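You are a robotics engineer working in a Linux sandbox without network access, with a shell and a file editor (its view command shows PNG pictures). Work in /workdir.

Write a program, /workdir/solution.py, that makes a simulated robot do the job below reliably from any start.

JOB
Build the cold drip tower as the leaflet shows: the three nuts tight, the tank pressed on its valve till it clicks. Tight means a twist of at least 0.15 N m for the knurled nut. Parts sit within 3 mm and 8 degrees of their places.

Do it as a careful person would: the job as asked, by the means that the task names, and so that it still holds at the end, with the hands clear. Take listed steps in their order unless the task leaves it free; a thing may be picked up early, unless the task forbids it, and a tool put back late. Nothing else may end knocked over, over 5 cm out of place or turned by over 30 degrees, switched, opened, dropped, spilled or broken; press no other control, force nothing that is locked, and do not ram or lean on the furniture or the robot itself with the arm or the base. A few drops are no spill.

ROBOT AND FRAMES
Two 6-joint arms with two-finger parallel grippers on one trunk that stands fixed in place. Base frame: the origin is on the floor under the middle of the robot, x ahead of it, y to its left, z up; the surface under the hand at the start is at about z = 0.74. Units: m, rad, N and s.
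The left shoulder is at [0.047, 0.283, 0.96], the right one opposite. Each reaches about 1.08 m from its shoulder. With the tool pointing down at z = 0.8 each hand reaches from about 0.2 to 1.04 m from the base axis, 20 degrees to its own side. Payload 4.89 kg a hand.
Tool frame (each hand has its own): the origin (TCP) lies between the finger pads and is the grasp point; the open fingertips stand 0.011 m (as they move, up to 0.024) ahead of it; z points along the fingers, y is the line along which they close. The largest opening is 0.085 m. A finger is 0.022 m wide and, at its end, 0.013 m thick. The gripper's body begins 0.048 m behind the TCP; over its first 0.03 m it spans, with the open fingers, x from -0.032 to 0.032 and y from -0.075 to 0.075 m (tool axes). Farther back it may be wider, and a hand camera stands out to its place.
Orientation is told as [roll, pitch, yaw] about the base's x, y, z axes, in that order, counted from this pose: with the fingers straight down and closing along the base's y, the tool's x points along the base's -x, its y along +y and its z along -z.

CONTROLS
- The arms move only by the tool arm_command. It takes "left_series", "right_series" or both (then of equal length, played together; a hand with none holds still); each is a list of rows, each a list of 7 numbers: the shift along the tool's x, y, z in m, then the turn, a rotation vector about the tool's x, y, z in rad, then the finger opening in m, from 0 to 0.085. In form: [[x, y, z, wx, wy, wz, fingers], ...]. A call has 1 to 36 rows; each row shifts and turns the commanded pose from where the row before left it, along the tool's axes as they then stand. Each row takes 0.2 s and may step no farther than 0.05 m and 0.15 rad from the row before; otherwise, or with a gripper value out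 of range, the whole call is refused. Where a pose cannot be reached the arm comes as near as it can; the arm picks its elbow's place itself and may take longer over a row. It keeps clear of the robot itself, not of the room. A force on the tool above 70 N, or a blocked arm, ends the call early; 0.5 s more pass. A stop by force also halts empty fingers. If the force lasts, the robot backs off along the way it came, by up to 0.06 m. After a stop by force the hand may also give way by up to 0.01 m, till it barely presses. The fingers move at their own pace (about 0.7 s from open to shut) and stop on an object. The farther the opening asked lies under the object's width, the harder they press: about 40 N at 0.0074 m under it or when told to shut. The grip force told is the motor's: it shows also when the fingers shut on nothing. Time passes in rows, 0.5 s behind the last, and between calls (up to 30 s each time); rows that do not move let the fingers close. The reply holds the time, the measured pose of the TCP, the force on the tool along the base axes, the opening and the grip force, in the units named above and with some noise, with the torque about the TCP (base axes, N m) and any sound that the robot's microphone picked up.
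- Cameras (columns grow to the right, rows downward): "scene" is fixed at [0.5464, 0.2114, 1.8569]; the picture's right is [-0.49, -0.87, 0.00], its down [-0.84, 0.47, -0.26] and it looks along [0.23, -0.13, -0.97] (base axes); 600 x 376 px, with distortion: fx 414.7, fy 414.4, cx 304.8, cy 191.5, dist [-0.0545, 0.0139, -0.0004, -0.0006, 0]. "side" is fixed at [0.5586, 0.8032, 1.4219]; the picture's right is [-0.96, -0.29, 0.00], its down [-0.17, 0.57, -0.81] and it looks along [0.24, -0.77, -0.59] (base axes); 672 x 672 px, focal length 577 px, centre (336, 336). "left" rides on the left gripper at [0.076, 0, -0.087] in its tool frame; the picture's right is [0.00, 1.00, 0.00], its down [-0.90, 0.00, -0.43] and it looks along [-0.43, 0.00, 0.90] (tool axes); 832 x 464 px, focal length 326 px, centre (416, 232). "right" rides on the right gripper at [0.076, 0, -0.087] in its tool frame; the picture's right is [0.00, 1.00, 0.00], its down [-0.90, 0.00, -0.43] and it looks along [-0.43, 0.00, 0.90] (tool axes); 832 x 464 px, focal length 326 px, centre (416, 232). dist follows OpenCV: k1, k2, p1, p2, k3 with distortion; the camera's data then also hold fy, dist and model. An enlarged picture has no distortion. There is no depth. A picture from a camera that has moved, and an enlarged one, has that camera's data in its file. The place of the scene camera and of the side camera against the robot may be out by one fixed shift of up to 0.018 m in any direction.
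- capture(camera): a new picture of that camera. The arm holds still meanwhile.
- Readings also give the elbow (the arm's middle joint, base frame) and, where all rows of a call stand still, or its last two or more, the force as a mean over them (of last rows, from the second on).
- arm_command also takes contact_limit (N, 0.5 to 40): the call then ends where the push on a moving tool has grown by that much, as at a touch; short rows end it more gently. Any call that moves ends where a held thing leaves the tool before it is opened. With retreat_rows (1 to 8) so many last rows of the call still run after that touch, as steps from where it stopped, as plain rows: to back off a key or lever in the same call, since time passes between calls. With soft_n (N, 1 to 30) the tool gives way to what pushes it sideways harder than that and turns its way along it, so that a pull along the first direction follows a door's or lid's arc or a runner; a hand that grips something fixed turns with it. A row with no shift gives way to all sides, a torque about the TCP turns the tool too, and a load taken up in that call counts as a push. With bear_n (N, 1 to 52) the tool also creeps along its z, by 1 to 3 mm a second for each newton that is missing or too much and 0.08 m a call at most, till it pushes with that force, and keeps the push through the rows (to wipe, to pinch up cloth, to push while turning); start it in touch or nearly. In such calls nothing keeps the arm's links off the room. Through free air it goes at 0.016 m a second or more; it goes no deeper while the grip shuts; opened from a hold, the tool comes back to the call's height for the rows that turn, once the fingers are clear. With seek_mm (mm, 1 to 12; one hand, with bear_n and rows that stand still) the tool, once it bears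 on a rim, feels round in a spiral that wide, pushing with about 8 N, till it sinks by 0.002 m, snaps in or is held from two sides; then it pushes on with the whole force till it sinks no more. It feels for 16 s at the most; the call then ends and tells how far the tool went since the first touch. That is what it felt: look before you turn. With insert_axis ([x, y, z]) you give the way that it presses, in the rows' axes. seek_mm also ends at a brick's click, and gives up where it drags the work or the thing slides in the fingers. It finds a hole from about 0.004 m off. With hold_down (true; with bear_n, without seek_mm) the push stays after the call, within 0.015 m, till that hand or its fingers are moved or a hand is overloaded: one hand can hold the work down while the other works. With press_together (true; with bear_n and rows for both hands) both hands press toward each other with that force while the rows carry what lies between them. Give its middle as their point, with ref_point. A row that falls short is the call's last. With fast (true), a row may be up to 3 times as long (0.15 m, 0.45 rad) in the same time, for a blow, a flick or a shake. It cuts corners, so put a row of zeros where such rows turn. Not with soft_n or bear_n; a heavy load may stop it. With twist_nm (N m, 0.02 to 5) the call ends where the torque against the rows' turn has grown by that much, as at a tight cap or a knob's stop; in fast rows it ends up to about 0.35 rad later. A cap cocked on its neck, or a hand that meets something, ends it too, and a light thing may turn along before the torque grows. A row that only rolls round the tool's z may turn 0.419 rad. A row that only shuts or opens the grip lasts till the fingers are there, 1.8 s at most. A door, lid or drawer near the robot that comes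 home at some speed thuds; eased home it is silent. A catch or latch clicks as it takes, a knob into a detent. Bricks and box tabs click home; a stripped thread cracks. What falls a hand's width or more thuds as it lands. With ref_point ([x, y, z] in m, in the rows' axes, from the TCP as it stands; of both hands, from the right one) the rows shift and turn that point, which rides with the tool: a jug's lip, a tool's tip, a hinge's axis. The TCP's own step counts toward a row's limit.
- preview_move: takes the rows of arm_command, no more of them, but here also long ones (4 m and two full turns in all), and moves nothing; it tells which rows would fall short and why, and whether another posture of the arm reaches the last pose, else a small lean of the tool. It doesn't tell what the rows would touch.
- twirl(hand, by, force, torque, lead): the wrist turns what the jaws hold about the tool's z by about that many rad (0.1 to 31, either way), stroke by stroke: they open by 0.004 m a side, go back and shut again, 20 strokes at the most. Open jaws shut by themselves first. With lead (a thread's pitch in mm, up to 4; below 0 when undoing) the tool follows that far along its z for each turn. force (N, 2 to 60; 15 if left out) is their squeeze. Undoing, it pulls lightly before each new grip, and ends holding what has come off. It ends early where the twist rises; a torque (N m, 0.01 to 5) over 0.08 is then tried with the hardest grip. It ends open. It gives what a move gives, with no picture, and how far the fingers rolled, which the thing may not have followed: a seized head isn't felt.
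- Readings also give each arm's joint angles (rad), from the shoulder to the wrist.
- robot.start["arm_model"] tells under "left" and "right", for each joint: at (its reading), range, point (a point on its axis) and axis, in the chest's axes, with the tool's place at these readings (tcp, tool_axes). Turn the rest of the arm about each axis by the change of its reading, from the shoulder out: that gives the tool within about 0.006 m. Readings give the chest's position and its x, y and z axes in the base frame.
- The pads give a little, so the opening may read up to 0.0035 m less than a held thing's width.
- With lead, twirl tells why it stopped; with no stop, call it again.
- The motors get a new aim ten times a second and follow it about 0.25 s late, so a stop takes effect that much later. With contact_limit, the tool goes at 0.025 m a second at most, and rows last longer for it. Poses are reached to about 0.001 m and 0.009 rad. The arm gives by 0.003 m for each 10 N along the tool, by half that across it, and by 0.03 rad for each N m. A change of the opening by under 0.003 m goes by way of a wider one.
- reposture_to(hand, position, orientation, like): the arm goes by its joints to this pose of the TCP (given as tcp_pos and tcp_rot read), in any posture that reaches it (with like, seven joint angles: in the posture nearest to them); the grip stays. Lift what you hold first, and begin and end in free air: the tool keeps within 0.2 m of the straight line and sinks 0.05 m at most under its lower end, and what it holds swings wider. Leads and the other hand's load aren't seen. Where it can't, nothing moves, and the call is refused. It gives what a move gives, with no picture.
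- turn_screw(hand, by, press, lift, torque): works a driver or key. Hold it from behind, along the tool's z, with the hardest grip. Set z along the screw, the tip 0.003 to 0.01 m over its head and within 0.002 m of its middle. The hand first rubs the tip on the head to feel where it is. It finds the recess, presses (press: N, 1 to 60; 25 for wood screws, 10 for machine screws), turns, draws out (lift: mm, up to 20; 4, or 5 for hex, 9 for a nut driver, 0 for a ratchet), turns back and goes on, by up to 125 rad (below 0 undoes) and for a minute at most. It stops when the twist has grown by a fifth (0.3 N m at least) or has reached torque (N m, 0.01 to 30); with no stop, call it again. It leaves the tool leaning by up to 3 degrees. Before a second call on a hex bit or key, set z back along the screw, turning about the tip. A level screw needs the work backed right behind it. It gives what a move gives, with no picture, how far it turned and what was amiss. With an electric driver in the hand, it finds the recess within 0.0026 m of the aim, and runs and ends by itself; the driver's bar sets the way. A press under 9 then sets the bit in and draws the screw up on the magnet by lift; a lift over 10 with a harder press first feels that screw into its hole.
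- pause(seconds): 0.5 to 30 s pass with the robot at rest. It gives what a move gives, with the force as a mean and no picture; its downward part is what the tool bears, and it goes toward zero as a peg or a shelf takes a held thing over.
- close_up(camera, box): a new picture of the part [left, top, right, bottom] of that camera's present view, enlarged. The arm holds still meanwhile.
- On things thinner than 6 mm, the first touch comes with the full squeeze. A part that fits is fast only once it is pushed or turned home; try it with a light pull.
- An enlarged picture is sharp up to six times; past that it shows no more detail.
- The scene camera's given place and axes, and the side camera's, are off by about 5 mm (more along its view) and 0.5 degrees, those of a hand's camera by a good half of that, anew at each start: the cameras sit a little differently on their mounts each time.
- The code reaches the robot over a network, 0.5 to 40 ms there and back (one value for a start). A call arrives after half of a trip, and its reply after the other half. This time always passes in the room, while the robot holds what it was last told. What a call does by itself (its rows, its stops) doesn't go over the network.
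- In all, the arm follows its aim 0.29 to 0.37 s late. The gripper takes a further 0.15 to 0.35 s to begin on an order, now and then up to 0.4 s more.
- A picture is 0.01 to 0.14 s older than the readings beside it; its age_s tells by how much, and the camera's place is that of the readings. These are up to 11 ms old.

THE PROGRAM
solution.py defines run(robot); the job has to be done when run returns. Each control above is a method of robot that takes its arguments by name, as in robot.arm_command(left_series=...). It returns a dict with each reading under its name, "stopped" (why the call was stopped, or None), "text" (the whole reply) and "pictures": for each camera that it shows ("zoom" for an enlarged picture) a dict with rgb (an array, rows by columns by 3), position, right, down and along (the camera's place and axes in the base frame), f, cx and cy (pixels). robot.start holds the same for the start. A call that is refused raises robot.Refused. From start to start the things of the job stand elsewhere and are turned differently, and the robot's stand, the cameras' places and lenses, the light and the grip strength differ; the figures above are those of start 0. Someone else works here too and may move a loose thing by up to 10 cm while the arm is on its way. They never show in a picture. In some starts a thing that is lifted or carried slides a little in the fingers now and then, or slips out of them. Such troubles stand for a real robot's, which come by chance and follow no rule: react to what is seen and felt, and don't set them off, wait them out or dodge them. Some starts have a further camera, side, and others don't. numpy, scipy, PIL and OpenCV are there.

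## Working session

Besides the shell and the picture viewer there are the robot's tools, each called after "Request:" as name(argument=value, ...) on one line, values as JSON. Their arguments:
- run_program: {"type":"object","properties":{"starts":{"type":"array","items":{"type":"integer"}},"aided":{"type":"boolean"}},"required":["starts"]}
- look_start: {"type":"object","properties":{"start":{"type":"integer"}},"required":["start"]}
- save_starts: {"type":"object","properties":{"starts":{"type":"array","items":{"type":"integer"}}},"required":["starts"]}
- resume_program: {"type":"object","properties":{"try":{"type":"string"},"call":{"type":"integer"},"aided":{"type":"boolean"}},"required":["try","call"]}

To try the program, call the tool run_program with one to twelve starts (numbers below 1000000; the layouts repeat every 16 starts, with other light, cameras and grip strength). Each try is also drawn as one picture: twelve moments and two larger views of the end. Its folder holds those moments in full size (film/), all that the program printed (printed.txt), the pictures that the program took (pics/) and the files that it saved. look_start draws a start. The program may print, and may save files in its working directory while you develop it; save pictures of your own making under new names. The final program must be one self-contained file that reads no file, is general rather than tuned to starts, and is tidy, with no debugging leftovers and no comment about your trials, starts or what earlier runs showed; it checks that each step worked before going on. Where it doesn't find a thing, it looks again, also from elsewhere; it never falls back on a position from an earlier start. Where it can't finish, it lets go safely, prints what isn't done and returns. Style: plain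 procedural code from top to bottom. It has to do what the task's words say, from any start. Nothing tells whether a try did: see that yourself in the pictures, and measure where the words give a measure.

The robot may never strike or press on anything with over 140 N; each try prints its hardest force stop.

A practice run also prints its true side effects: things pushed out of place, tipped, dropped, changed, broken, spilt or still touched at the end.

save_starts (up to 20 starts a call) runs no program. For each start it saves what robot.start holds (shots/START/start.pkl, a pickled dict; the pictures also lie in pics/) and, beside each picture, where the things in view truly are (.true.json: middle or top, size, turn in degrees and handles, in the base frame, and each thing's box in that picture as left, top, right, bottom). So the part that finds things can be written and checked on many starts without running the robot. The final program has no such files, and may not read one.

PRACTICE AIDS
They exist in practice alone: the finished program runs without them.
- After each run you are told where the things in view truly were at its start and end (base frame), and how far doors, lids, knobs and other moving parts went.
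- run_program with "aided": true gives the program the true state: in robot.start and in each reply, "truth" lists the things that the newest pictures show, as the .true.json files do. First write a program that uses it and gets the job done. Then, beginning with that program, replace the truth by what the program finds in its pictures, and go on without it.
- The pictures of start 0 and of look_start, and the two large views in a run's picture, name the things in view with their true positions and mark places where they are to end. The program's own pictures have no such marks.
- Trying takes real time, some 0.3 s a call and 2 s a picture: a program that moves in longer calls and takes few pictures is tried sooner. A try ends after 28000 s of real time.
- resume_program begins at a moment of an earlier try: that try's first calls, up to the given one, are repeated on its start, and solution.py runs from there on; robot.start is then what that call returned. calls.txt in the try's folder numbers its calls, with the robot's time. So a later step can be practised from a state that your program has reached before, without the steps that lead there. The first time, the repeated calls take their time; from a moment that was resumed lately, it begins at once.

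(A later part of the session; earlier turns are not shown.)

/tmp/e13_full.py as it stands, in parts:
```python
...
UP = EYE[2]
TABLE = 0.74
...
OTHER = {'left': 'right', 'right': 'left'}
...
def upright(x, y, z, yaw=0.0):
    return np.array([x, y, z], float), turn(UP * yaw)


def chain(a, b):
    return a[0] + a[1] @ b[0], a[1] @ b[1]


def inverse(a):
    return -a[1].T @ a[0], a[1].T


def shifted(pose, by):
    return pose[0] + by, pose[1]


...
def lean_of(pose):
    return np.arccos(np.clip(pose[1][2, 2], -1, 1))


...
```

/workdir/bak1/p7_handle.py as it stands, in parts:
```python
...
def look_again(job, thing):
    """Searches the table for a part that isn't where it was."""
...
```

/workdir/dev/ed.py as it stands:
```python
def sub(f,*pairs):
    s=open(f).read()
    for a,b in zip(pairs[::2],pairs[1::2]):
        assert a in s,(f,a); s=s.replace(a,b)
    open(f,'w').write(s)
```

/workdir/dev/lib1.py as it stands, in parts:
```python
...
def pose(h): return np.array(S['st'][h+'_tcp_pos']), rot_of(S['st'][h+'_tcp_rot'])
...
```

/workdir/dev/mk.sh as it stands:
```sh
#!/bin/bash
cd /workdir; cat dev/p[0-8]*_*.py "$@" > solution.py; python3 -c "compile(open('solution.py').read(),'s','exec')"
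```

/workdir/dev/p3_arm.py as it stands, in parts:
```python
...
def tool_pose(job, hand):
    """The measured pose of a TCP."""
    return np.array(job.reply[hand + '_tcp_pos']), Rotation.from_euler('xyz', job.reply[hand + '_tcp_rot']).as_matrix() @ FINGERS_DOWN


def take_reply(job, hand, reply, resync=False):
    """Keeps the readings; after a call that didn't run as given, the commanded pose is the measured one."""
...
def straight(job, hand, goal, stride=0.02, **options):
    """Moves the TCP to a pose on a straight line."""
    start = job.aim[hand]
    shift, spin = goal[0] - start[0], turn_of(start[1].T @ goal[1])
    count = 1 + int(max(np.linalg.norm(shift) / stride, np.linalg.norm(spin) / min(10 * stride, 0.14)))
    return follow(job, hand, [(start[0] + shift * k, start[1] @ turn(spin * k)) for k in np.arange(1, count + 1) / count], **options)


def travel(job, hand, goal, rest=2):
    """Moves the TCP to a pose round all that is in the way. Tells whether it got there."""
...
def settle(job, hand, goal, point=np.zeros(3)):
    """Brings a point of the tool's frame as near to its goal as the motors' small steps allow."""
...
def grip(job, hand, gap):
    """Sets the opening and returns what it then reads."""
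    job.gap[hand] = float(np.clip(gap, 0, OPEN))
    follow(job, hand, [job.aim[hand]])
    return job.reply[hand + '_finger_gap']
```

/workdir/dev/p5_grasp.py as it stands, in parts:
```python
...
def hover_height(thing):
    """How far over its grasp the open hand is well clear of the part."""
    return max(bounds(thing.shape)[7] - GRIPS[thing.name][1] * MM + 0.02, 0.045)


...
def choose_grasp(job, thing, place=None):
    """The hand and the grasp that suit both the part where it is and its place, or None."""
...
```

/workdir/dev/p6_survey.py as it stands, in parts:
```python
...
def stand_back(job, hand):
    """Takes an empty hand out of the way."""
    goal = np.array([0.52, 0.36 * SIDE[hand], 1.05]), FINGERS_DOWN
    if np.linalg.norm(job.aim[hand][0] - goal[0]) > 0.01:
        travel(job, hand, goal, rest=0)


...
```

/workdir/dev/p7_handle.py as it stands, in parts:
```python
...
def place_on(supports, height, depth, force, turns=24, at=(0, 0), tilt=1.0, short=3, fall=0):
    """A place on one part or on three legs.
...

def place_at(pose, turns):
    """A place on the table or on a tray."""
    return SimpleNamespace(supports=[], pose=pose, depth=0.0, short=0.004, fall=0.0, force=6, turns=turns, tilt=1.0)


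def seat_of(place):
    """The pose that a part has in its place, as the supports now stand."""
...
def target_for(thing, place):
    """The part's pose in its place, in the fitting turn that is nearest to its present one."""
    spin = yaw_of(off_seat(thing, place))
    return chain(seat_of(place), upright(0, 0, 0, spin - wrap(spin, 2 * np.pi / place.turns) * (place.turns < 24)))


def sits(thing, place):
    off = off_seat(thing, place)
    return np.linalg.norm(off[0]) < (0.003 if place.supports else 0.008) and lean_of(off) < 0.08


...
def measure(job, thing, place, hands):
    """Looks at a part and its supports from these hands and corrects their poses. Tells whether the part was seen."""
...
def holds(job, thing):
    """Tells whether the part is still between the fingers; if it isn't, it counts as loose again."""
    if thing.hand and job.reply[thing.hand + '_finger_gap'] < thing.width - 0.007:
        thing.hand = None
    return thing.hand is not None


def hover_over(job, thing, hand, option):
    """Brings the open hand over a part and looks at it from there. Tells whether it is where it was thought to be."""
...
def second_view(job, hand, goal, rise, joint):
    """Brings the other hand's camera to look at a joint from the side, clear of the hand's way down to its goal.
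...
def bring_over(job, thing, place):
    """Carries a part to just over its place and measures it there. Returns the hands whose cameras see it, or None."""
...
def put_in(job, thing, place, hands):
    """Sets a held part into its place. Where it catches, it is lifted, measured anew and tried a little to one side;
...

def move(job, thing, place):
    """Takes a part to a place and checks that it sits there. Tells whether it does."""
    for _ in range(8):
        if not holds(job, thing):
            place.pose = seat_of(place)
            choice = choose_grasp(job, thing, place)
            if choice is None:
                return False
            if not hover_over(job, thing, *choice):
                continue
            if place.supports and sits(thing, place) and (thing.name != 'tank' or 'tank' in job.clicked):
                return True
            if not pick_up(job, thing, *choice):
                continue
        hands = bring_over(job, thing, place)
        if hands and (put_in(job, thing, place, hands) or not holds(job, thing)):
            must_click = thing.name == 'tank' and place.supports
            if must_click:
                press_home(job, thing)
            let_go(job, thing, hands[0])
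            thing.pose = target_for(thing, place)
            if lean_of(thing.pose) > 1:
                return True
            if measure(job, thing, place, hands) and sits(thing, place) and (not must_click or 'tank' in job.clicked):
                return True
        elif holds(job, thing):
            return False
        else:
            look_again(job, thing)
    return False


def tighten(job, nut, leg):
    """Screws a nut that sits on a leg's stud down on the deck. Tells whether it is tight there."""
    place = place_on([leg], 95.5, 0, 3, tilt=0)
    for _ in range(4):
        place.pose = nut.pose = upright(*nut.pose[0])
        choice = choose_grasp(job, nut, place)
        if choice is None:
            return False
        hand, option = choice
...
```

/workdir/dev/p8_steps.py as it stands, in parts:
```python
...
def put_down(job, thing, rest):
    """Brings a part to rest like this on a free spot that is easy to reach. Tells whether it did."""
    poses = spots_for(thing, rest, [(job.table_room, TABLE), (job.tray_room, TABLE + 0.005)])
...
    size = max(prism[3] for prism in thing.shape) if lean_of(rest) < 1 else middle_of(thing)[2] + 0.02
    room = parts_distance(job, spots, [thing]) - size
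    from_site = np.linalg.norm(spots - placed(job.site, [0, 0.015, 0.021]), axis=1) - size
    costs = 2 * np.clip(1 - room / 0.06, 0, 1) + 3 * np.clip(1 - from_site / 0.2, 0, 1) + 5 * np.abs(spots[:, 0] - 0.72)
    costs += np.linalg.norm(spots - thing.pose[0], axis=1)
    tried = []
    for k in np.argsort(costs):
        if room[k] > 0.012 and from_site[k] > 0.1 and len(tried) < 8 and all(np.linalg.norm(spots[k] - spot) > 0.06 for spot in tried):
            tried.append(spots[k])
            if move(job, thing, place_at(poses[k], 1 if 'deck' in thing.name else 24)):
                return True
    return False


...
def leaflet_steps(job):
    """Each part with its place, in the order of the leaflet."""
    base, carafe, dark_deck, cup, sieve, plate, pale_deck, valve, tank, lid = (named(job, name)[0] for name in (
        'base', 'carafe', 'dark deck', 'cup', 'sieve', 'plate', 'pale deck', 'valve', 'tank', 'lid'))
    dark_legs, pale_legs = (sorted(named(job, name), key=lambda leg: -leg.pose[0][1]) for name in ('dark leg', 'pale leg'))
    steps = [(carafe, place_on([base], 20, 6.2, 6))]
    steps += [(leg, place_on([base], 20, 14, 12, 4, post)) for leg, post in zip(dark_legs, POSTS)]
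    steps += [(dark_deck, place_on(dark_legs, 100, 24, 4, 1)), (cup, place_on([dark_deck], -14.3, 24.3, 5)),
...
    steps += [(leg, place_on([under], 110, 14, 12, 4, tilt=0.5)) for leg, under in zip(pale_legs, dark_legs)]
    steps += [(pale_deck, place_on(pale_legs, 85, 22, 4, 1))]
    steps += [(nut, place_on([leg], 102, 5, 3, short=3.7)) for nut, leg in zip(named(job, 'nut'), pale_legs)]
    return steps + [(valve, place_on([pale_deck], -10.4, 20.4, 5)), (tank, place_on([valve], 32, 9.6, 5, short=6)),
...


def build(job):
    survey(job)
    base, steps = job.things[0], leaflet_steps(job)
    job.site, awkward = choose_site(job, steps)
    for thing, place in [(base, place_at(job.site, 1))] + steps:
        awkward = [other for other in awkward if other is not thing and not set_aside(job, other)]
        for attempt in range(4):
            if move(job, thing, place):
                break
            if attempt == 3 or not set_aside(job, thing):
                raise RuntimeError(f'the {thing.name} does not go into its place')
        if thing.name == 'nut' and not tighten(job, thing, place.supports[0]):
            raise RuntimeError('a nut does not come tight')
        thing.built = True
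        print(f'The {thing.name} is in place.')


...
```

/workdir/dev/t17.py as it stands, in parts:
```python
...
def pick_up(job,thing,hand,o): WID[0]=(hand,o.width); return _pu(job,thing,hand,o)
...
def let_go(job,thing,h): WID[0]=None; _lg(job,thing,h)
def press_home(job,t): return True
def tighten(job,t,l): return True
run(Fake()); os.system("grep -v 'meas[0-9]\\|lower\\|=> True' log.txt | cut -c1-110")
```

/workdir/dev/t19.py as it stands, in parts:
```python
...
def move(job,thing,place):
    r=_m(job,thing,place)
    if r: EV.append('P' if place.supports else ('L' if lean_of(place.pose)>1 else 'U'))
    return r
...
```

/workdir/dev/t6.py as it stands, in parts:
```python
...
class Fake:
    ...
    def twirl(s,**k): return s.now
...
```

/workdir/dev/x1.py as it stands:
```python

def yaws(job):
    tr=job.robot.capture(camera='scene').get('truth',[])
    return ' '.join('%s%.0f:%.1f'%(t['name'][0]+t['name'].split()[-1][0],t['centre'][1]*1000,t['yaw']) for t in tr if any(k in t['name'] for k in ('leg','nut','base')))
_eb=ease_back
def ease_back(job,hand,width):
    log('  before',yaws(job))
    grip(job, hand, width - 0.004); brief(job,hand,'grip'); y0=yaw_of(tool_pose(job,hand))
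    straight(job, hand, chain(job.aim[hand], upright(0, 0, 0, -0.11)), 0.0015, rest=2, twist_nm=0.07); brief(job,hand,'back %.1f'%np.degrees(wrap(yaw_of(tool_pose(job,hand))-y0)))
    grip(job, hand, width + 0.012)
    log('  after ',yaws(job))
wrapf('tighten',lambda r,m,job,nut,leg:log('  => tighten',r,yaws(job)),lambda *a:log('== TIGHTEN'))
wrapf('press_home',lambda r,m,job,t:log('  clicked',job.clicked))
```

```bash
cd /workdir; sed -i "s/place_on(\[under\], 110, 14, 12, 4, tilt=0.5)/place_on([under], 110, 14, 12, 4, tilt=0.3)/" dev/p8_steps.py; dev/mk.sh dev/dbg.py; python3 dev/t19.py 025_start45 sieve 0 1 1; grep -v "=> False\|MOVE" /tmp/f_start901/log.txt | head -30; grep "=> True" /tmp/f_start901/log.txt
```

```text
sieve 104 184 [ 0.98 -0.34] gap 0.052 site 0.44 LLL FAIL 3s
   4   hover True  d [0.0 0.0 0.0] l104.0 
  12   pick True right tilt 15 w12  gap 0.01 0.0
  22   => True sieve [676.0 -496.0 764.0] y0.0 l104.0 seat [0.0 0.0 0.0]
  23   hover True  d [0.0 0.0 0.0] l104.0 
  31   pick True right tilt 0 w12  gap 0.01 0.0
  38   => True sieve [676.0 -496.0 764.0] y-0.0 l104.0 seat [0.0 0.0 0.0]
  39   hover True  d [0.0 0.0 0.0] l104.0 
  46   pick True right tilt 0 w12  gap 0.01 0.0
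  53   => True sieve [676.0 -496.0 764.0] y-0.0 l104.0 seat [0.0 0.0 0.0]
  22   => True sieve [676.0 -496.0 764.0] y0.0 l104.0 seat [0.0 0.0 0.0]
  38   => True sieve [676.0 -496.0 764.0] y-0.0 l104.0 seat [0.0 0.0 0.0]
  53   => True sieve [676.0 -496.0 764.0] y-0.0 l104.0 seat [0.0 0.0 0.0]
```

```bash
cd /workdir; cat > /tmp/e.py <<'E'
exec(open('/workdir/dev/ed.py').read())
sub('dev/p8_steps.py',"""            if move(job, thing, place_at(poses[k], 1 if 'deck' in thing.name else 24)):
                return True
""","""            there = SimpleNamespace(**dict(vars(thing), pose=poses[k]))
            if lean_of(rest) < 1 or choose_grasp(job, there, place_at(upright(*spots[k, :2], TABLE + 0.005), 24)):
                if move(job, thing, place_at(poses[k], 1 if 'deck' in thing.name else 24)):
                    return True
""")
E
python3 /tmp/e.py; dev/mk.sh dev/dbg.py; python3 dev/t19.py 025_start45 sieve 0 4 1;  python3 dev/t17.py 7 /workdir/runs/021_start23/survey.pkl 2>&1 | tail -30
```

```text
sieve 104 184 [ 0.98 -0.34] gap 0.052 site 0.44 LUP OK 3s
sieve 104 341 [ 0.75 -0.13] gap 0.024 site 0.13 LUP OK 5s
sieve 104  10 [ 0.91 -0.05] gap 0.051 site 0.22 LUP OK 4s
sieve 104 119 [ 0.92 -0.22] gap 0.016 site 0.31  FAIL 0s
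1205   hover True t90 t90 d [0.0 0.0 0.0] l0.0 
1213   pick True left tilt 0 w58  gap 0.056 0.0
1229   hover True t90 t90 d [0.0 0.0 0.0] l0.0 
1236   pick True left tilt 0 w58  gap 0.056 0.0
1252   hover True t90 t90 d [0.0 0.0 0.0] l0.0 
1260   pick True left tilt 0 w58  gap 0.056 0.0
1276   hover True t90 t90 d [0.0 0.0 0.0] l0.0 
1284   pick True left tilt 0 w58  gap 0.056 0.0
1299   hover True t90 t90 d [0.0 0.0 0.0] l0.0 
1307   pick True left tilt 0 w58  gap 0.056 0.0
1319   => False tank [736.0 56.0 976.6] y15.0 l0.0 seat [0.0 0.0 0.0]
1324 END cpu 45
The base is in place.
The carafe is in place.
The dark leg is in place.
The dark leg is in place.
The dark leg is in place.
The dark deck is in place.
The cup is in place.
The sieve is in place.
The plate is in place.
The pale leg is in place.
The pale leg is in place.
The pale leg is in place.
The pale deck is in place.
The nut is in place.
The nut is in place.
The nut is in place.
The valve is in place.
Stopped: the tank does not go into its place. Not in place: tank, lid
```

```bash
cd /workdir; cat > /tmp/e.py <<'E'
exec(open('/workdir/dev/ed.py').read())
s=open('dev/p7_handle.py').read()
a=s.index("def press_home(")
s=s[:a]+'''def move(job, thing, place):
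    """Takes a part to a place and checks that it sits there. Tells whether it does."""
    for _ in range(8):
        if not holds(job, thing):
            place.pose = seat_of(place)
            choice = choose_grasp(job, thing, place)
            if choice is None:
                return False
            if not hover_over(job, thing, *choice):
                continue
            if place.supports and sits(thing, place):
                return True
            if not pick_up(job, thing, *choice):
                continue
        hands = bring_over(job, thing, place)
        if hands and (put_in(job, thing, place, hands) or not holds(job, thing)):
            let_go(job, thing, hands[0])
            thing.pose = target_for(thing, place)
            if lean_of(thing.pose) > 1 or (measure(job, thing, place, hands) and sits(thing, place)):
                return True
        elif holds(job, thing):
            return False
        else:
            look_again(job, thing)
    return False


# ---------------------------------------------------------------- making fast

def close_in(job, thing, tilt):
    """Brings an open hand, tilted this far at most, down round a part in the tower. Returns the hand."""
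    thing.pose = upright(*thing.pose[0])
    for _ in range(3):
        choice = choose_grasp(job, thing, place_at(thing.pose, 24, tilt))
        if choice:
            hand, option = choice
            goal, job.gap[hand] = chain(thing.pose, option.pose), option.opening
            stand_back(job, OTHER[hand])
            if travel(job, hand, shifted(goal, UP * hover_height(thing))):
                straight(job, hand, goal, 0.005, rest=1, contact_limit=4)
                settle(job, hand, goal)
                thing.width = option.width
                return hand
            thing.barred.append(goal)
    raise RuntimeError(f'the {thing.name} is out of reach')


def sits_after(job, thing, place, hand):
    """Lifts the hand off a part in the tower, and tells whether both cameras then see the part in its place."""
    let_go(job, thing, hand)
    return measure(job, thing, place, second_view(job, hand, job.aim[hand], 0, thing.pose[0] + 0.008 * UP)) and sits(thing, place)


def ease_back(job, nut, hand):
    """Tightening twists a leg to the end of the play in its socket; this turns nut and leg together back to the middle."""
    grip(job, hand, nut.width - 0.004)
    straight(job, hand, chain(job.aim[hand], upright(0, 0, 0, -0.11)), 0.0015, rest=2, twist_nm=0.07)


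def tighten(job, nut, leg):
    """Screws a nut that sits on a leg's stud down on the deck till it is tight."""
    for _ in range(3):
        hand = close_in(job, nut, 0)
        height, tight = job.aim[hand][0][2], False
        for _ in range(2):
            if not tight:
                take_reply(job, hand, job.robot.twirl(hand=hand, by=26, force=20, torque=0.22, lead=1.0), resync=True)
                tight = 'twist' in job.reply['text']
        nut.pose = shifted(nut.pose, UP * (job.aim[hand][0][2] - height))
        if tight:
            ease_back(job, nut, hand)
        if sits_after(job, nut, place_on([leg], 95.5, 0, 0), hand) and tight:
            return
    raise RuntimeError('a nut does not come tight')


def press_home(job, tank, place):
    """Presses the tank on the valve, harder each time, unless it has already clicked."""
    for force in (12, 20, 30):
        if 'tank' not in job.clicked:
            hand = close_in(job, tank, 1.0)
            grip(job, hand, tank.width - 0.011)
            tank.hand, tank.grasp = hand, chain(inverse(tool_pose(job, hand)), tank.pose)
            straight(job, hand, shifted(job.aim[hand], -0.014 * UP), 0.001, rest=1, contact_limit=force)
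            tank.pose = seat_of(place)
            if not sits_after(job, tank, place, hand):
                job.clicked.discard('tank')
    if 'tank' not in job.clicked:
        print('The tank was pressed down, but no click was heard.')


'''
s=s.replace("def place_at(pose, turns):","def place_at(pose, turns, tilt=1.0):").replace("force=6, turns=turns, tilt=1.0)","force=6, turns=turns, tilt=tilt)")
open('dev/p7_handle.py','w').write(s)
sub('dev/p8_steps.py',"""        if thing.name == 'nut' and not tighten(job, thing, place.supports[0]):
            raise RuntimeError('a nut does not come tight')
""","""        if thing.name == 'nut':
            tighten(job, thing, place.supports[0])
        if thing.name == 'tank':
            press_home(job, thing, place)
""","32, 9.6, 5, short=6","32, 9.6, 8, short=4")
sub('dev/p7_handle.py',"""            tank.pose = seat_of(place)
            if not sits_after(job, tank, place, hand):
                job.clicked.discard('tank')
""","""            if not sits_after(job, tank, place, hand):
                job.clicked.discard('tank')
""")
sub('dev/x1.py',"def ease_back(job,hand,width):","def ease_back(job,nut,hand):\n    width=nut.width","    grip(job, hand, width + 0.012)\n","","job,t:log","job,t,p:log")
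sub('dev/t17.py',"def press_home(job,t): return True\ndef tighten(job,t,l): return True\n","Fake.twirl=lambda s,**k: dict(s.now,text='twist')\n")
E
python3 /tmp/e.py; dev/mk.sh dev/dbg.py dev/x1.py; python3 dev/t17.py 7 /workdir/runs/021_start23/survey.pkl 2>&1 | tail -42 | cut -c1-150
```

```text
 293   hover True p90 p90 d [0.0 0.0 0.0] l0.0 
 302   pick True right tilt 0 w20  gap 0.018000000000000002 0.0
 317   STATE 261 pale leg
 317 == MOVE pale leg [866.0 -245.1 745.8] y90.0 l0.0 to [716.0 3.8 870.0] y90.0 l0.0
 322   hover True p90 p90 d [0.0 0.0 0.0] l0.0 
 331   pick True right tilt 0 w20  gap 0.018000000000000002 0.0
 345   STATE 284 pale deck
 345 == MOVE pale deck [713.0 433.2 762.1] y-88.3 l1.3 to [736.0 56.0 955.0] y-90.0 l0.0
 351   hover True p90 p90 d [0.0 0.0 0.0] l0.0 
 358   pick True left tilt 45 w62  gap 0.060200000000000004 0.0
 374   STATE 307 nut
 374 == MOVE nut [968.0 240.0 738.6] y-0.1 l5.1 to [792.1 56.0 972.0] y90.0 l0.0
 382   hover True n90 n90 d [0.0 0.0 0.0] l0.0 
 390   pick True left tilt 15 w24  gap 0.022 0.0
 403 == TIGHTEN
 409   before 
 409     grip l [792.1 56.0 1001.8] F [0.3, -0.7, 1.1] T [-0.01, -0.02, 0.01] gap 0.02 0.0 []
 412     back 6.3 l [792.1 56.0 1001.8] F [0.3, -0.7, 1.1] T [-0.01, -0.02, 0.01] gap 0.02 0.0 []
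 412   after  
 425   before 
 425     grip l [792.1 56.0 1001.8] F [0.3, -0.7, 1.1] T [-0.01, -0.02, 0.01] gap 0.02 0.0 []
 428     back 6.3 l [792.1 56.0 1001.8] F [0.3, -0.7, 1.1] T [-0.01, -0.02, 0.01] gap 0.02 0.0 []
 428   after  
 441   before 
 441     grip l [792.1 56.0 1001.8] F [0.3, -0.7, 1.1] T [-0.01, -0.02, 0.01] gap 0.02 0.0 []
 444     back 6.3 l [792.1 56.0 1001.8] F [0.3, -0.7, 1.1] T [-0.01, -0.02, 0.01] gap 0.02 0.0 []
 444   after  
 456 END cpu 27
The base is in place.
The carafe is in place.
The dark leg is in place.
The dark leg is in place.
The dark leg is in place.
The dark deck is in place.
The cup is in place.
The sieve is in place.
The plate is in place.
The pale leg is in place.
The pale leg is in place.
The pale leg is in place.
The pale deck is in place.
Stopped: a nut does not come tight. Not in place: tank, lid, valve, nut, nut, nut
```

```bash
cd /workdir && ls dev && wc -l dev/p*.py && dev/mk.sh dev/dbg.py dev/x1.py && python3 -c "import ast;ast.parse(open('solution.py').read())" && wc -l solution.py && cat dev/x1.py
```

```text
cal.pkl
cal.py
cal2.pkl
dbg.py
e1.py
e10.py
e11.py
e12.py
e13.py
e14.py
e2.py
e3.py
e4.py
e5.py
e6.py
e7.py
e8.py
e9.py
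ed.py
lg.sh
lib0.py
lib1.py
lib2.py
meas.py
meas2.py
mk.sh
mont.py
p0_head.py
p1_shapes.py
p2_fit.py
p3_arm.py
p4_look.py
p4b_find.py
p5_grasp.py
p6_survey.py
p7_handle.py
p8_steps.py
rs0.py
showlog.sh
sl.sh
t1.py
t10.py
t11.py
t12.py
t13.py
t14.py
t15.py
t16.py
t17.py
t18.py
t19.py
t2.py
t3.py
t4.py
t5.py
t6.py
t7.py
t8.py
t9.py
tools.py
util.py
x1.py
x2.py
   63 dev/p0_head.py
  121 dev/p1_shapes.py
  162 dev/p2_fit.py
  260 dev/p3_arm.py
   80 dev/p4_look.py
  144 dev/p4b_find.py
  137 dev/p5_grasp.py
  144 dev/p6_survey.py
  311 dev/p7_handle.py
  148 dev/p8_steps.py
 1570 total
1667 solution.py

def yaws(job):
    tr=job.robot.capture(camera='scene').get('truth',[])
    return ' '.join('%s%.0f:%.1f'%(t['name'][0]+t['name'].split()[-1][0],t['centre'][1]*1000,t['yaw']) for t in tr if any(k in t['name'] for k in ('leg','nut','base')))
_eb=ease_back
def ease_back(job,nut,hand):
    width=nut.width
    log('  before',yaws(job))
    grip(job, hand, width - 0.004); brief(job,hand,'grip'); y0=yaw_of(tool_pose(job,hand))
    straight(job, hand, chain(job.aim[hand], upright(0, 0, 0, -0.11)), 0.0015, rest=2, twist_nm=0.07); brief(job,hand,'back %.1f'%np.degrees(wrap(yaw_of(tool_pose(job,hand))-y0)))
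    log('  after ',yaws(job))
wrapf('tighten',lambda r,m,job,nut,leg:log('  => tighten',r,yaws(job)),lambda *a:log('== TIGHTEN'))
wrapf('press_home',lambda r,m,job,t,p:log('  clicked',job.clicked))
```

```bash
cd /workdir && cat dev/p7_handle.py
```

```text
# ---------------------------------------------------------------- places, and measuring a part against its place

def place_on(supports, height, depth, force, turns=24, at=(0, 0), tilt=1.0, short=3, fall=0):
    """A place on one part or on three legs.

    In mm: its height over them, the length of the joint, how far short the part may stop, and how far it must be
    left to slide by itself. force is the push allowed, turns the number of turns in which the part fits.
    """
    return SimpleNamespace(supports=supports, seat=np.array([*at, height]) * MM, depth=depth * MM, short=(short + fall) * MM,
                           fall=fall * MM, force=force, turns=turns, tilt=tilt)


def place_at(pose, turns, tilt=1.0):
    """A place on the table or on a tray."""
    return SimpleNamespace(supports=[], pose=pose, depth=0.0, short=0.004, fall=0.0, force=6, turns=turns, tilt=tilt)


def seat_of(place):
    """The pose that a part has in its place, as the supports now stand."""
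    points = np.array([placed(support.pose, place.seat) for support in place.supports])
    if len(points) == 3:
        posts = np.column_stack([POSTS, np.zeros(3)]) * MM
        own, seen = posts - posts.mean(0), points - points.mean(0)
        yaw = np.arctan2(np.cross(own, seen)[:, 2].sum(), (own * seen).sum())
        return upright(*(points.mean(0) - turn(UP * yaw) @ posts.mean(0)), yaw)
    return upright(*points[0], yaw_of(place.supports[0].pose)) if len(points) else place.pose


def off_seat(thing, place):
    return chain(inverse(seat_of(place)), thing.pose)


def target_for(thing, place):
    """The part's pose in its place, in the fitting turn that is nearest to its present one."""
    spin = yaw_of(off_seat(thing, place))
    return chain(seat_of(place), upright(0, 0, 0, spin - wrap(spin, 2 * np.pi / place.turns) * (place.turns < 24)))


def sits(thing, place):
    off = off_seat(thing, place)
    return np.linalg.norm(off[0]) < (0.003 if place.supports else 0.008) and lean_of(off) < 0.08


def fit_held(job, pictures, thing):
    """Fits a part in the fingers, where it may have slid or swung round the line of the grip."""
    centre, axes = tool_pose(job, thing.hand)
    spread = [2.5 * MM, 0.7 * MM, 3 * MM, 0.02, 0.08, 0.03]
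    found = fit(pictures, thing.shape, thing.pose, spread, blockers_of(job, [thing]), axes, centre)
    for swing in (-0.25, 0.25, -0.5, 0.5, 0):
        if found.quality < SEEN:
            pose = chain((centre, axes @ turn([0, swing, 0])), thing.grasp)
            other = fit(pictures, thing.shape, pose, np.array(spread) * 1.5, blockers_of(job, [thing]), axes, centre)
            found = other if other.quality > found.quality else found
    return found


def mark_apart(job, pictures, thing, found, shift):
    """Lets each picture find the edges of a fitted part for itself, as two cameras never quite agree."""
    if len(pictures) > 1:
        fits = [fit([picture], thing.shape, found.pose, [shift] * 3 + [0] * 3, blockers_of(job, [thing])) for picture in pictures]
        found.marks = [mark for one in fits for mark in one.marks]


def measure(job, thing, place, hands):
    """Looks at a part and its supports from these hands and corrects their poses. Tells whether the part was seen."""
    tower = [other for other in job.things if other.built]
    anchors = [other for other in tower if other.name in ANGULAR[:3]][-1:] if place.supports else []
    parts = anchors + [support for support in place.supports if all(support is not anchor for anchor in anchors)]
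    points = np.vstack([points_of(other) for other in [thing] + parts])
    pictures = [look(job, hand, points[points[:, 2] > thing.pose[0][2] - 0.06]) for hand in hands]
    own = fit_held(job, pictures, thing) if thing.hand else refit(job, pictures, thing, thing.pose, 1.5 * MM, 0.03, 0.02)
    if own.quality < SEEN:
        return False
    thing.pose, pairs = own.pose, [(thing, own)]
    mark_apart(job, pictures, thing, own, 1.2 * MM)
    for other in parts:
        whole = any(other is anchor for anchor in anchors)
        found = refit(job, pictures, other, other.pose, (1.5 if whole else 0.7) * MM, 0.003, 0.02)
        if found.quality > SEEN:
            change = chain(found.pose, inverse(other.pose))
            for member in tower if whole else [other]:
                member.pose = chain(change, member.pose)
            if not whole:
                mark_apart(job, pictures, other, found, 0.7 * MM)
            pairs.append((other, found))
    spreads = [[MM, MM, MM, 0.02, 0.02, 0.02]] + [[MM, MM, MM, 0.003, 0.003, 0.02]] * (len(pairs) - 1)
    adjust([found for _, found in pairs], spreads, MOUNT_SPREAD / 8)
    for other, found in pairs:
        other.pose = found.pose
    if thing.hand:
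        thing.grasp = chain(inverse(tool_pose(job, thing.hand)), thing.pose)
    return True


# ---------------------------------------------------------------- picking up and putting in

def holds(job, thing):
    """Tells whether the part is still between the fingers; if it isn't, it counts as loose again."""
    if thing.hand and job.reply[thing.hand + '_finger_gap'] < thing.width - 0.007:
        thing.hand = None
    return thing.hand is not None


def hover_over(job, thing, hand, option):
    """Brings the open hand over a part and looks at it from there. Tells whether it is where it was thought to be."""
    stand_back(job, OTHER[hand])
    job.gap[hand] = option.opening
    if not travel(job, hand, shifted(chain(thing.pose, option.pose), UP * hover_height(thing))):
        stand_back(job, hand)
        thing.barred.append(chain(thing.pose, option.pose))
        return False
    pictures = [look(job, hand, points_of(thing), 0.012)]
    level = upright(*thing.pose[0], yaw_of(thing.pose)) if lean_of(thing.pose) < 0.15 else thing.pose
    near = refit(job, pictures, thing, level, 1.8 * MM, 0.005, 0.03)
    far = refit(job, pictures, thing, thing.pose, 4 * MM, 0.12, 0.1)
    found = far if far.quality > near.quality + 0.05 else near
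    if found.quality < SEEN:
        look_again(job, thing)
        return False
    thing.pose = found.pose
    return True


def pick_up(job, thing, hand, option):
    """Takes the part that the hand hovers over. Tells whether it has it."""
    rest, goal, rise = thing.pose, chain(thing.pose, option.pose), UP * hover_height(thing)
    straight(job, hand, shifted(goal, rise), rest=1)
    if not straight(job, hand, shifted(goal, 0.007 * UP), 0.005, rest=1, contact_limit=4):
        settle(job, hand, shifted(goal, 0.007 * UP))
        straight(job, hand, shifted(job.aim[hand], -0.007 * UP), 0.002, contact_limit=3)
    if tool_pose(job, hand)[0][2] > goal[0][2] + 0.003:
        thing.barred.append(goal)
    elif abs(grip(job, hand, option.width - 0.011) + 0.002 - option.width) < 0.0045:
        thing.hand, thing.width, thing.grasp = hand, option.width, chain(inverse(tool_pose(job, hand)), rest)
        thing.grasp[0][1] = inverse(option.pose)[0][1]
        straight(job, hand, shifted(job.aim[hand], 0.035 * UP), 0.005, rest=2)
        if holds(job, thing):
            return True
        thing.pose = rest
    grip(job, hand, option.opening)
    straight(job, hand, shifted(goal, rise), 0.008)
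    return False


def let_go(job, thing, hand):
    """Opens the fingers and lifts them clear."""
    thing.hand = None
    grip(job, hand, thing.width + (0.005 if thing.name == 'pale deck' else 0.009))
    straight(job, hand, shifted(job.aim[hand], UP * hover_height(thing)), 0.008, rest=1)


def second_view(job, hand, goal, rise, joint):
    """Brings the other hand's camera to look at a joint from the side, clear of the hand's way down to its goal.

    Returns the hands whose cameras see the joint.
    """
    own = unit((chain(goal, CAMERA)[0] - joint) * [1, 1, 0])
    lifts = postures_of(hand, [shifted(goal, UP * rise * k) for k in (0, 0.5, 1)])
    centres, radii, _ = body_balls(hand, lifts, hand_balls(job.gap[hand] + 0.02))
    there = watch(job, OTHER[hand], joint, (12, 22), (0.28, 0.34), lambda way: np.linalg.norm(np.cross(way, own), axis=1),
                  other=(centres.reshape(-1, 3), np.tile(radii, 3)))
    return [hand, OTHER[hand]] if there else [hand]


def bring_over(job, thing, place):
    """Carries a part to just over its place and measures it there. Returns the hands whose cameras see it, or None."""
    hand = thing.hand
    for _ in range(3):
        place.pose = seat_of(place)
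        cost, pose = best_placing(job, hand, thing, inverse(thing.grasp), thing.width, place)
        goal, hands = chain(pose, inverse(thing.grasp)), [hand]
        stand_back(job, OTHER[hand])
        if cost == np.inf or not travel(job, hand, shifted(goal, UP * (place.depth + 0.014))) or not holds(job, thing):
            return None
        if place.supports:
            hands = second_view(job, hand, goal, max(place.depth + 0.03, hover_height(thing)), pose[0] + UP * (place.depth + 0.005))
        if measure(job, thing, place, hands) and lean_of(off_seat(thing, place)) < 0.09:
            return hands
    return None


def line_up(job, thing, place, aside):
    """Holds a part straight over its place, close above the first touch."""
    goal = chain(shifted(target_for(thing, place), UP * (place.depth + 0.0025) + aside), inverse(thing.grasp))
    straight(job, thing.hand, shifted(goal, UP * max(job.aim[thing.hand][0][2] - goal[0][2], 0)), 0.005)
    straight(job, thing.hand, goal, 0.004, rest=1)
    settle(job, thing.hand, goal, thing.grasp[0])


def lower(job, thing, place):
    """Lowers a part till it bears. Returns how far over its place it stopped."""
    way = thing.pose[0][2] - seat_of(place)[0][2] - (place.fall or -0.006)
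    straight(job, thing.hand, shifted(job.aim[thing.hand], -UP * way), 0.0012, rest=1, contact_limit=place.force)
    return thing.pose[0][2] - seat_of(place)[0][2]


def put_in(job, thing, place, hands):
    """Sets a held part into its place. Where it catches, it is lifted, measured anew and tried a little to one side;
    a pale leg, whose square socket can't be seen, is turned a little instead.
    """
    unwind = upright(0, 0, 0, -np.copysign(0.26, postures_of(thing.hand, [job.aim[thing.hand]])[0, 6]))
    for attempt in range(8):
        aside = np.zeros(3)
        if attempt > 1 and thing.name == 'pale leg':
            thing.grasp, thing.pose = chain(thing.grasp, unwind), chain(thing.pose, unwind)
        elif attempt > 1:
            aside = turn(UP * 2.4 * attempt)[0] * (0.6 + 0.15 * attempt) * MM
        line_up(job, thing, place, aside)
        if not holds(job, thing):
            return False
        if place.supports and measure(job, thing, place, hands):
            line_up(job, thing, place, aside)
        if lower(job, thing, place) < place.short:
            return True
        straight(job, thing.hand, shifted(job.aim[thing.hand], UP * (place.depth + 0.006 - off_seat(thing, place)[0][2])), 0.003)
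        if not holds(job, thing):
            return False
        measure(job, thing, place, hands)
    return False


def move(job, thing, place):
    """Takes a part to a place and checks that it sits there. Tells whether it does."""
    for _ in range(8):
        if not holds(job, thing):
            place.pose = seat_of(place)
            choice = choose_grasp(job, thing, place)
            if choice is None:
                return False
            if not hover_over(job, thing, *choice):
                continue
            if place.supports and sits(thing, place):
                return True
            if not pick_up(job, thing, *choice):
                continue
        hands = bring_over(job, thing, place)
        if hands and (put_in(job, thing, place, hands) or not holds(job, thing)):
            let_go(job, thing, hands[0])
            thing.pose = target_for(thing, place)
            if lean_of(thing.pose) > 1 or (measure(job, thing, place, hands) and sits(thing, place)):
                return True
        elif holds(job, thing):
            return False
        else:
            look_again(job, thing)
    return False


# ---------------------------------------------------------------- making fast

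def close_in(job, thing, tilt):
    """Brings an open hand, tilted this far at most, down round a part in the tower. Returns the hand."""
    thing.pose = upright(*thing.pose[0])
    for _ in range(3):
        choice = choose_grasp(job, thing, place_at(thing.pose, 24, tilt))
        if choice:
            hand, option = choice
            goal, job.gap[hand] = chain(thing.pose, option.pose), option.opening
            stand_back(job, OTHER[hand])
            if travel(job, hand, shifted(goal, UP * hover_height(thing))):
                straight(job, hand, goal, 0.005, rest=1, contact_limit=4)
                settle(job, hand, goal)
                thing.width = option.width
                return hand
            thing.barred.append(goal)
    raise RuntimeError(f'the {thing.name} is out of reach')


def sits_after(job, thing, place, hand):
    """Lifts the hand off a part in the tower, and tells whether both cameras then see the part in its place."""
    let_go(job, thing, hand)
    return measure(job, thing, place, second_view(job, hand, job.aim[hand], 0, thing.pose[0] + 0.008 * UP)) and sits(thing, place)


def ease_back(job, nut, hand):
    """Tightening twists a leg to the end of the play in its socket; this turns nut and leg together back to the middle."""
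    grip(job, hand, nut.width - 0.004)
    straight(job, hand, chain(job.aim[hand], upright(0, 0, 0, -0.11)), 0.0015, rest=2, twist_nm=0.07)


def tighten(job, nut, leg):
    """Screws a nut that sits on a leg's stud down on the deck till it is tight."""
    for _ in range(3):
        hand = close_in(job, nut, 0)
        height, tight = job.aim[hand][0][2], False
        for _ in range(2):
            if not tight:
                take_reply(job, hand, job.robot.twirl(hand=hand, by=26, force=20, torque=0.22, lead=1.0), resync=True)
                tight = 'twist' in job.reply['text']
        nut.pose = shifted(nut.pose, UP * (job.aim[hand][0][2] - height))
        if tight:
            ease_back(job, nut, hand)
        if sits_after(job, nut, place_on([leg], 95.5, 0, 0), hand) and tight:
            return
    raise RuntimeError('a nut does not come tight')


def press_home(job, tank, place):
    """Presses the tank on the valve, harder each time, unless it has already clicked."""
    for force in (12, 20, 30):
        if 'tank' not in job.clicked:
            hand = close_in(job, tank, 1.0)
            grip(job, hand, tank.width - 0.011)
            tank.hand, tank.grasp = hand, chain(inverse(tool_pose(job, hand)), tank.pose)
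            straight(job, hand, shifted(job.aim[hand], -0.014 * UP), 0.001, rest=1, contact_limit=force)
            if not sits_after(job, tank, place, hand):
                job.clicked.discard('tank')
    if 'tank' not in job.clicked:
        print('The tank was pressed down, but no click was heard.')
```

```bash
cd /workdir && cat dev/p8_steps.py
```

```text
# ---------------------------------------------------------------- making room

def spots_for(thing, rest, floors):
    """The poses in which a part would rest wholly on one of these floors, each a map of room and a height."""
    outside = np.unique(np.round(points_of(thing, rest)[:, :2] / CELL).astype(int), axis=0)
    cells = np.argwhere((np.abs(GRID[::3, ::3, 1]) < 0.5) & (GRID[::3, ::3, 0] < 0.9)) * 3
    poses = []
    for room, height in floors:
        under = np.clip(cells[:, None] + outside, 0, np.array(room.shape) - 1)
        poses += [shifted(rest, GRID[i, j] + UP * (height - TABLE)) for i, j in cells[room[under[..., 0], under[..., 1]].min(1) > 0.007]]
    return poses


def gap_between(thing, pose, other):
    """About how far a part in this pose would be from another, seen from above."""
    points = placed(inverse(pose), points_of(other))
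    return prism_distance(max(thing.shape, key=lambda prism: prism[3])[:6] + (-1, 1), points).min()


def put_down(job, thing, rest):
    """Brings a part to rest like this on a free spot that is easy to reach. Tells whether it did."""
    poses = spots_for(thing, rest, [(job.table_room, TABLE), (job.tray_room, TABLE + 0.005)])
    spots = np.array([placed(pose, middle_of(thing)) for pose in poses]).reshape(-1, 3) * [1, 1, 0] + UP * (TABLE + 0.021)
    size = max(prism[3] for prism in thing.shape) if lean_of(rest) < 1 else middle_of(thing)[2] + 0.02
    room = parts_distance(job, spots, [thing]) - size
    from_site = np.linalg.norm(spots - placed(job.site, [0, 0.015, 0.021]), axis=1) - size
    costs = 2 * np.clip(1 - room / 0.06, 0, 1) + 3 * np.clip(1 - from_site / 0.2, 0, 1) + 5 * np.abs(spots[:, 0] - 0.72)
    costs += np.linalg.norm(spots - thing.pose[0], axis=1)
    tried = []
    for k in np.argsort(costs):
        if room[k] > 0.012 and from_site[k] > 0.1 and len(tried) < 8 and all(np.linalg.norm(spots[k] - spot) > 0.06 for spot in tried):
            tried.append(spots[k])
            there = SimpleNamespace(**dict(vars(thing), pose=poses[k]))
            if lean_of(rest) < 1 or choose_grasp(job, there, place_at(upright(*spots[k, :2], TABLE + 0.005), 24)):
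                if move(job, thing, place_at(poses[k], 1 if 'deck' in thing.name else 24)):
                    return True
    return False


def set_aside(job, thing):
    """Stands a part on a free spot; one that has fallen and can't be stood up as it lies is laid there. Tells whether it was."""
    if not holds(job, thing) and choose_grasp(job, thing) is None:
        return False
    rests = [upright(0, 0, 0, yaw_of(thing.pose))]
    if thing.name in LYING:
        rests += [shifted(resting(thing, np.radians(LYING[thing.name][0]), yaw), 0.005 * UP) for yaw in (np.pi, np.pi / 2, -np.pi / 2)]
    return any(put_down(job, thing, rest) for rest in rests)


def awkward_parts(job, steps, site):
    """The parts that would be under the base or out of the hands' reach, if the tower were built on this site."""
    base, poses = job.things[0], [thing.pose for thing in job.things]
    awkward = [thing for thing, _ in steps if gap_between(base, site, thing) < 0.012]
    base.pose = site
    for thing in awkward:
        thing.pose = None
    for thing, place in steps:
        if thing.pose is not None and choose_grasp(job, thing) is None:
            awkward.append(thing)
        thing.pose = seat_of(place)
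    for thing, pose in zip(job.things, poses):
        thing.pose = pose
    return awkward


def nut_reach(site):
    """The reach to spare for a hand that comes straight down on the farthest nut of a tower on this site."""
    over = [(placed(site, np.array([*POSTS[0], 290]) * MM), FINGERS_DOWN)]
    return max(body_balls(hand, postures_of(hand, over), np.zeros((1, 4)))[2][0] for hand in SIDE)


def choose_site(job, steps):
    """A pose for the base where both hands can work on the tower, and the parts that must make way for it."""
    base, options = job.things[0], []
    sites = [pose for pose in spots_for(base, upright(0, 0, 0, -np.pi / 2), [(job.table_room, TABLE)])
             if pose[0][0] > 0.675 and abs(pose[0][1]) < 0.25 and nut_reach(pose) > 0.012]
    costs = np.zeros(len(sites))
    for k, site in enumerate(sites):
        costs[k] = 4 * abs(site[0][0] - 0.735) + 3 * abs(site[0][1] - 0.04)
        for thing, _ in steps:
            away = thing.pose[0] - site[0]
            if abs(away[1]) < 0.2:
                gap = gap_between(base, site, thing)
                crowding = 1 if gap < 0.012 else 0.6 * max(1 - gap / 0.08, away[0] > 0 and abs(away[1]) < 0.09)
                costs[k] += crowding * (3 if thing.name == 'valve' or 'deck' in thing.name else 1)
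    for k in np.argsort(costs):
        if len(options) < 3 and all(np.linalg.norm(sites[k][0] - site[0]) > 0.03 for site, _ in options):
            options.append((sites[k], awkward_parts(job, steps, sites[k])))
            if not options[-1][1]:
                break
    if not options:
        raise RuntimeError('there is no room for the tower')
    return min(options, key=lambda option: sum(3 if thing.name == 'valve' or 'deck' in thing.name else 1 for thing in option[1]))


# ---------------------------------------------------------------- the steps of the leaflet

def leaflet_steps(job):
    """Each part with its place, in the order of the leaflet."""
    base, carafe, dark_deck, cup, sieve, plate, pale_deck, valve, tank, lid = (named(job, name)[0] for name in (
        'base', 'carafe', 'dark deck', 'cup', 'sieve', 'plate', 'pale deck', 'valve', 'tank', 'lid'))
    dark_legs, pale_legs = (sorted(named(job, name), key=lambda leg: -leg.pose[0][1]) for name in ('dark leg', 'pale leg'))
    steps = [(carafe, place_on([base], 20, 6.2, 6))]
    steps += [(leg, place_on([base], 20, 14, 12, 4, post)) for leg, post in zip(dark_legs, POSTS)]
    steps += [(dark_deck, place_on(dark_legs, 100, 24, 4, 1)), (cup, place_on([dark_deck], -14.3, 24.3, 5)),
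              (sieve, place_on([cup], 4.3, 61.7, 3, fall=17)), (plate, place_on([cup], 60, 6, 4))]
    steps += [(leg, place_on([under], 110, 14, 12, 4, tilt=0.3)) for leg, under in zip(pale_legs, dark_legs)]
    steps += [(pale_deck, place_on(pale_legs, 85, 22, 4, 1))]
    steps += [(nut, place_on([leg], 102, 5, 3, short=3.7)) for nut, leg in zip(named(job, 'nut'), pale_legs)]
    return steps + [(valve, place_on([pale_deck], -10.4, 20.4, 5)), (tank, place_on([valve], 32, 9.6, 8, short=4)),
                    (lid, place_on([tank], 72.8, 5.8, 4))]


def build(job):
    survey(job)
    base, steps = job.things[0], leaflet_steps(job)
    job.site, awkward = choose_site(job, steps)
    for thing, place in [(base, place_at(job.site, 1))] + steps:
        awkward = [other for other in awkward if other is not thing and not set_aside(job, other)]
        for attempt in range(4):
            if move(job, thing, place):
                break
            if attempt == 3 or not set_aside(job, thing):
                raise RuntimeError(f'the {thing.name} does not go into its place')
        if thing.name == 'nut':
            tighten(job, thing, place.supports[0])
        if thing.name == 'tank':
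            press_home(job, thing, place)
        thing.built = True
        print(f'The {thing.name} is in place.')


def run(robot):
    names = [name for name in COLOURS for _ in range(3 if name in ('dark leg', 'pale leg', 'nut') else 1)]
    job = SimpleNamespace(robot=robot, reply=robot.start, searches=0, leaflet=1.03, clicked=set(),
                          gap={hand: OPEN for hand in SIDE}, mount={hand: np.zeros(6) for hand in SIDE},
                          things=[SimpleNamespace(name=name, shape=SHAPES[name], pose=None, hand=None, built=False, barred=[]) for name in names])
    job.aim = {hand: tool_pose(job, hand) for hand in SIDE}
    try:
        build(job)
    except (RuntimeError, robot.Refused) as trouble:
        print(f'Stopped: {trouble}. Not in place:', ', '.join(thing.name for thing in job.things if not thing.built))
    for thing in job.things:
        if holds(job, thing):
            straight(job, thing.hand, shifted(job.aim[thing.hand], UP * (TABLE - 0.01 - thing.pose[0][2])), 0.004, contact_limit=3)
            let_go(job, thing, thing.hand)
    for hand in SIDE:
        stand_back(job, hand)
```

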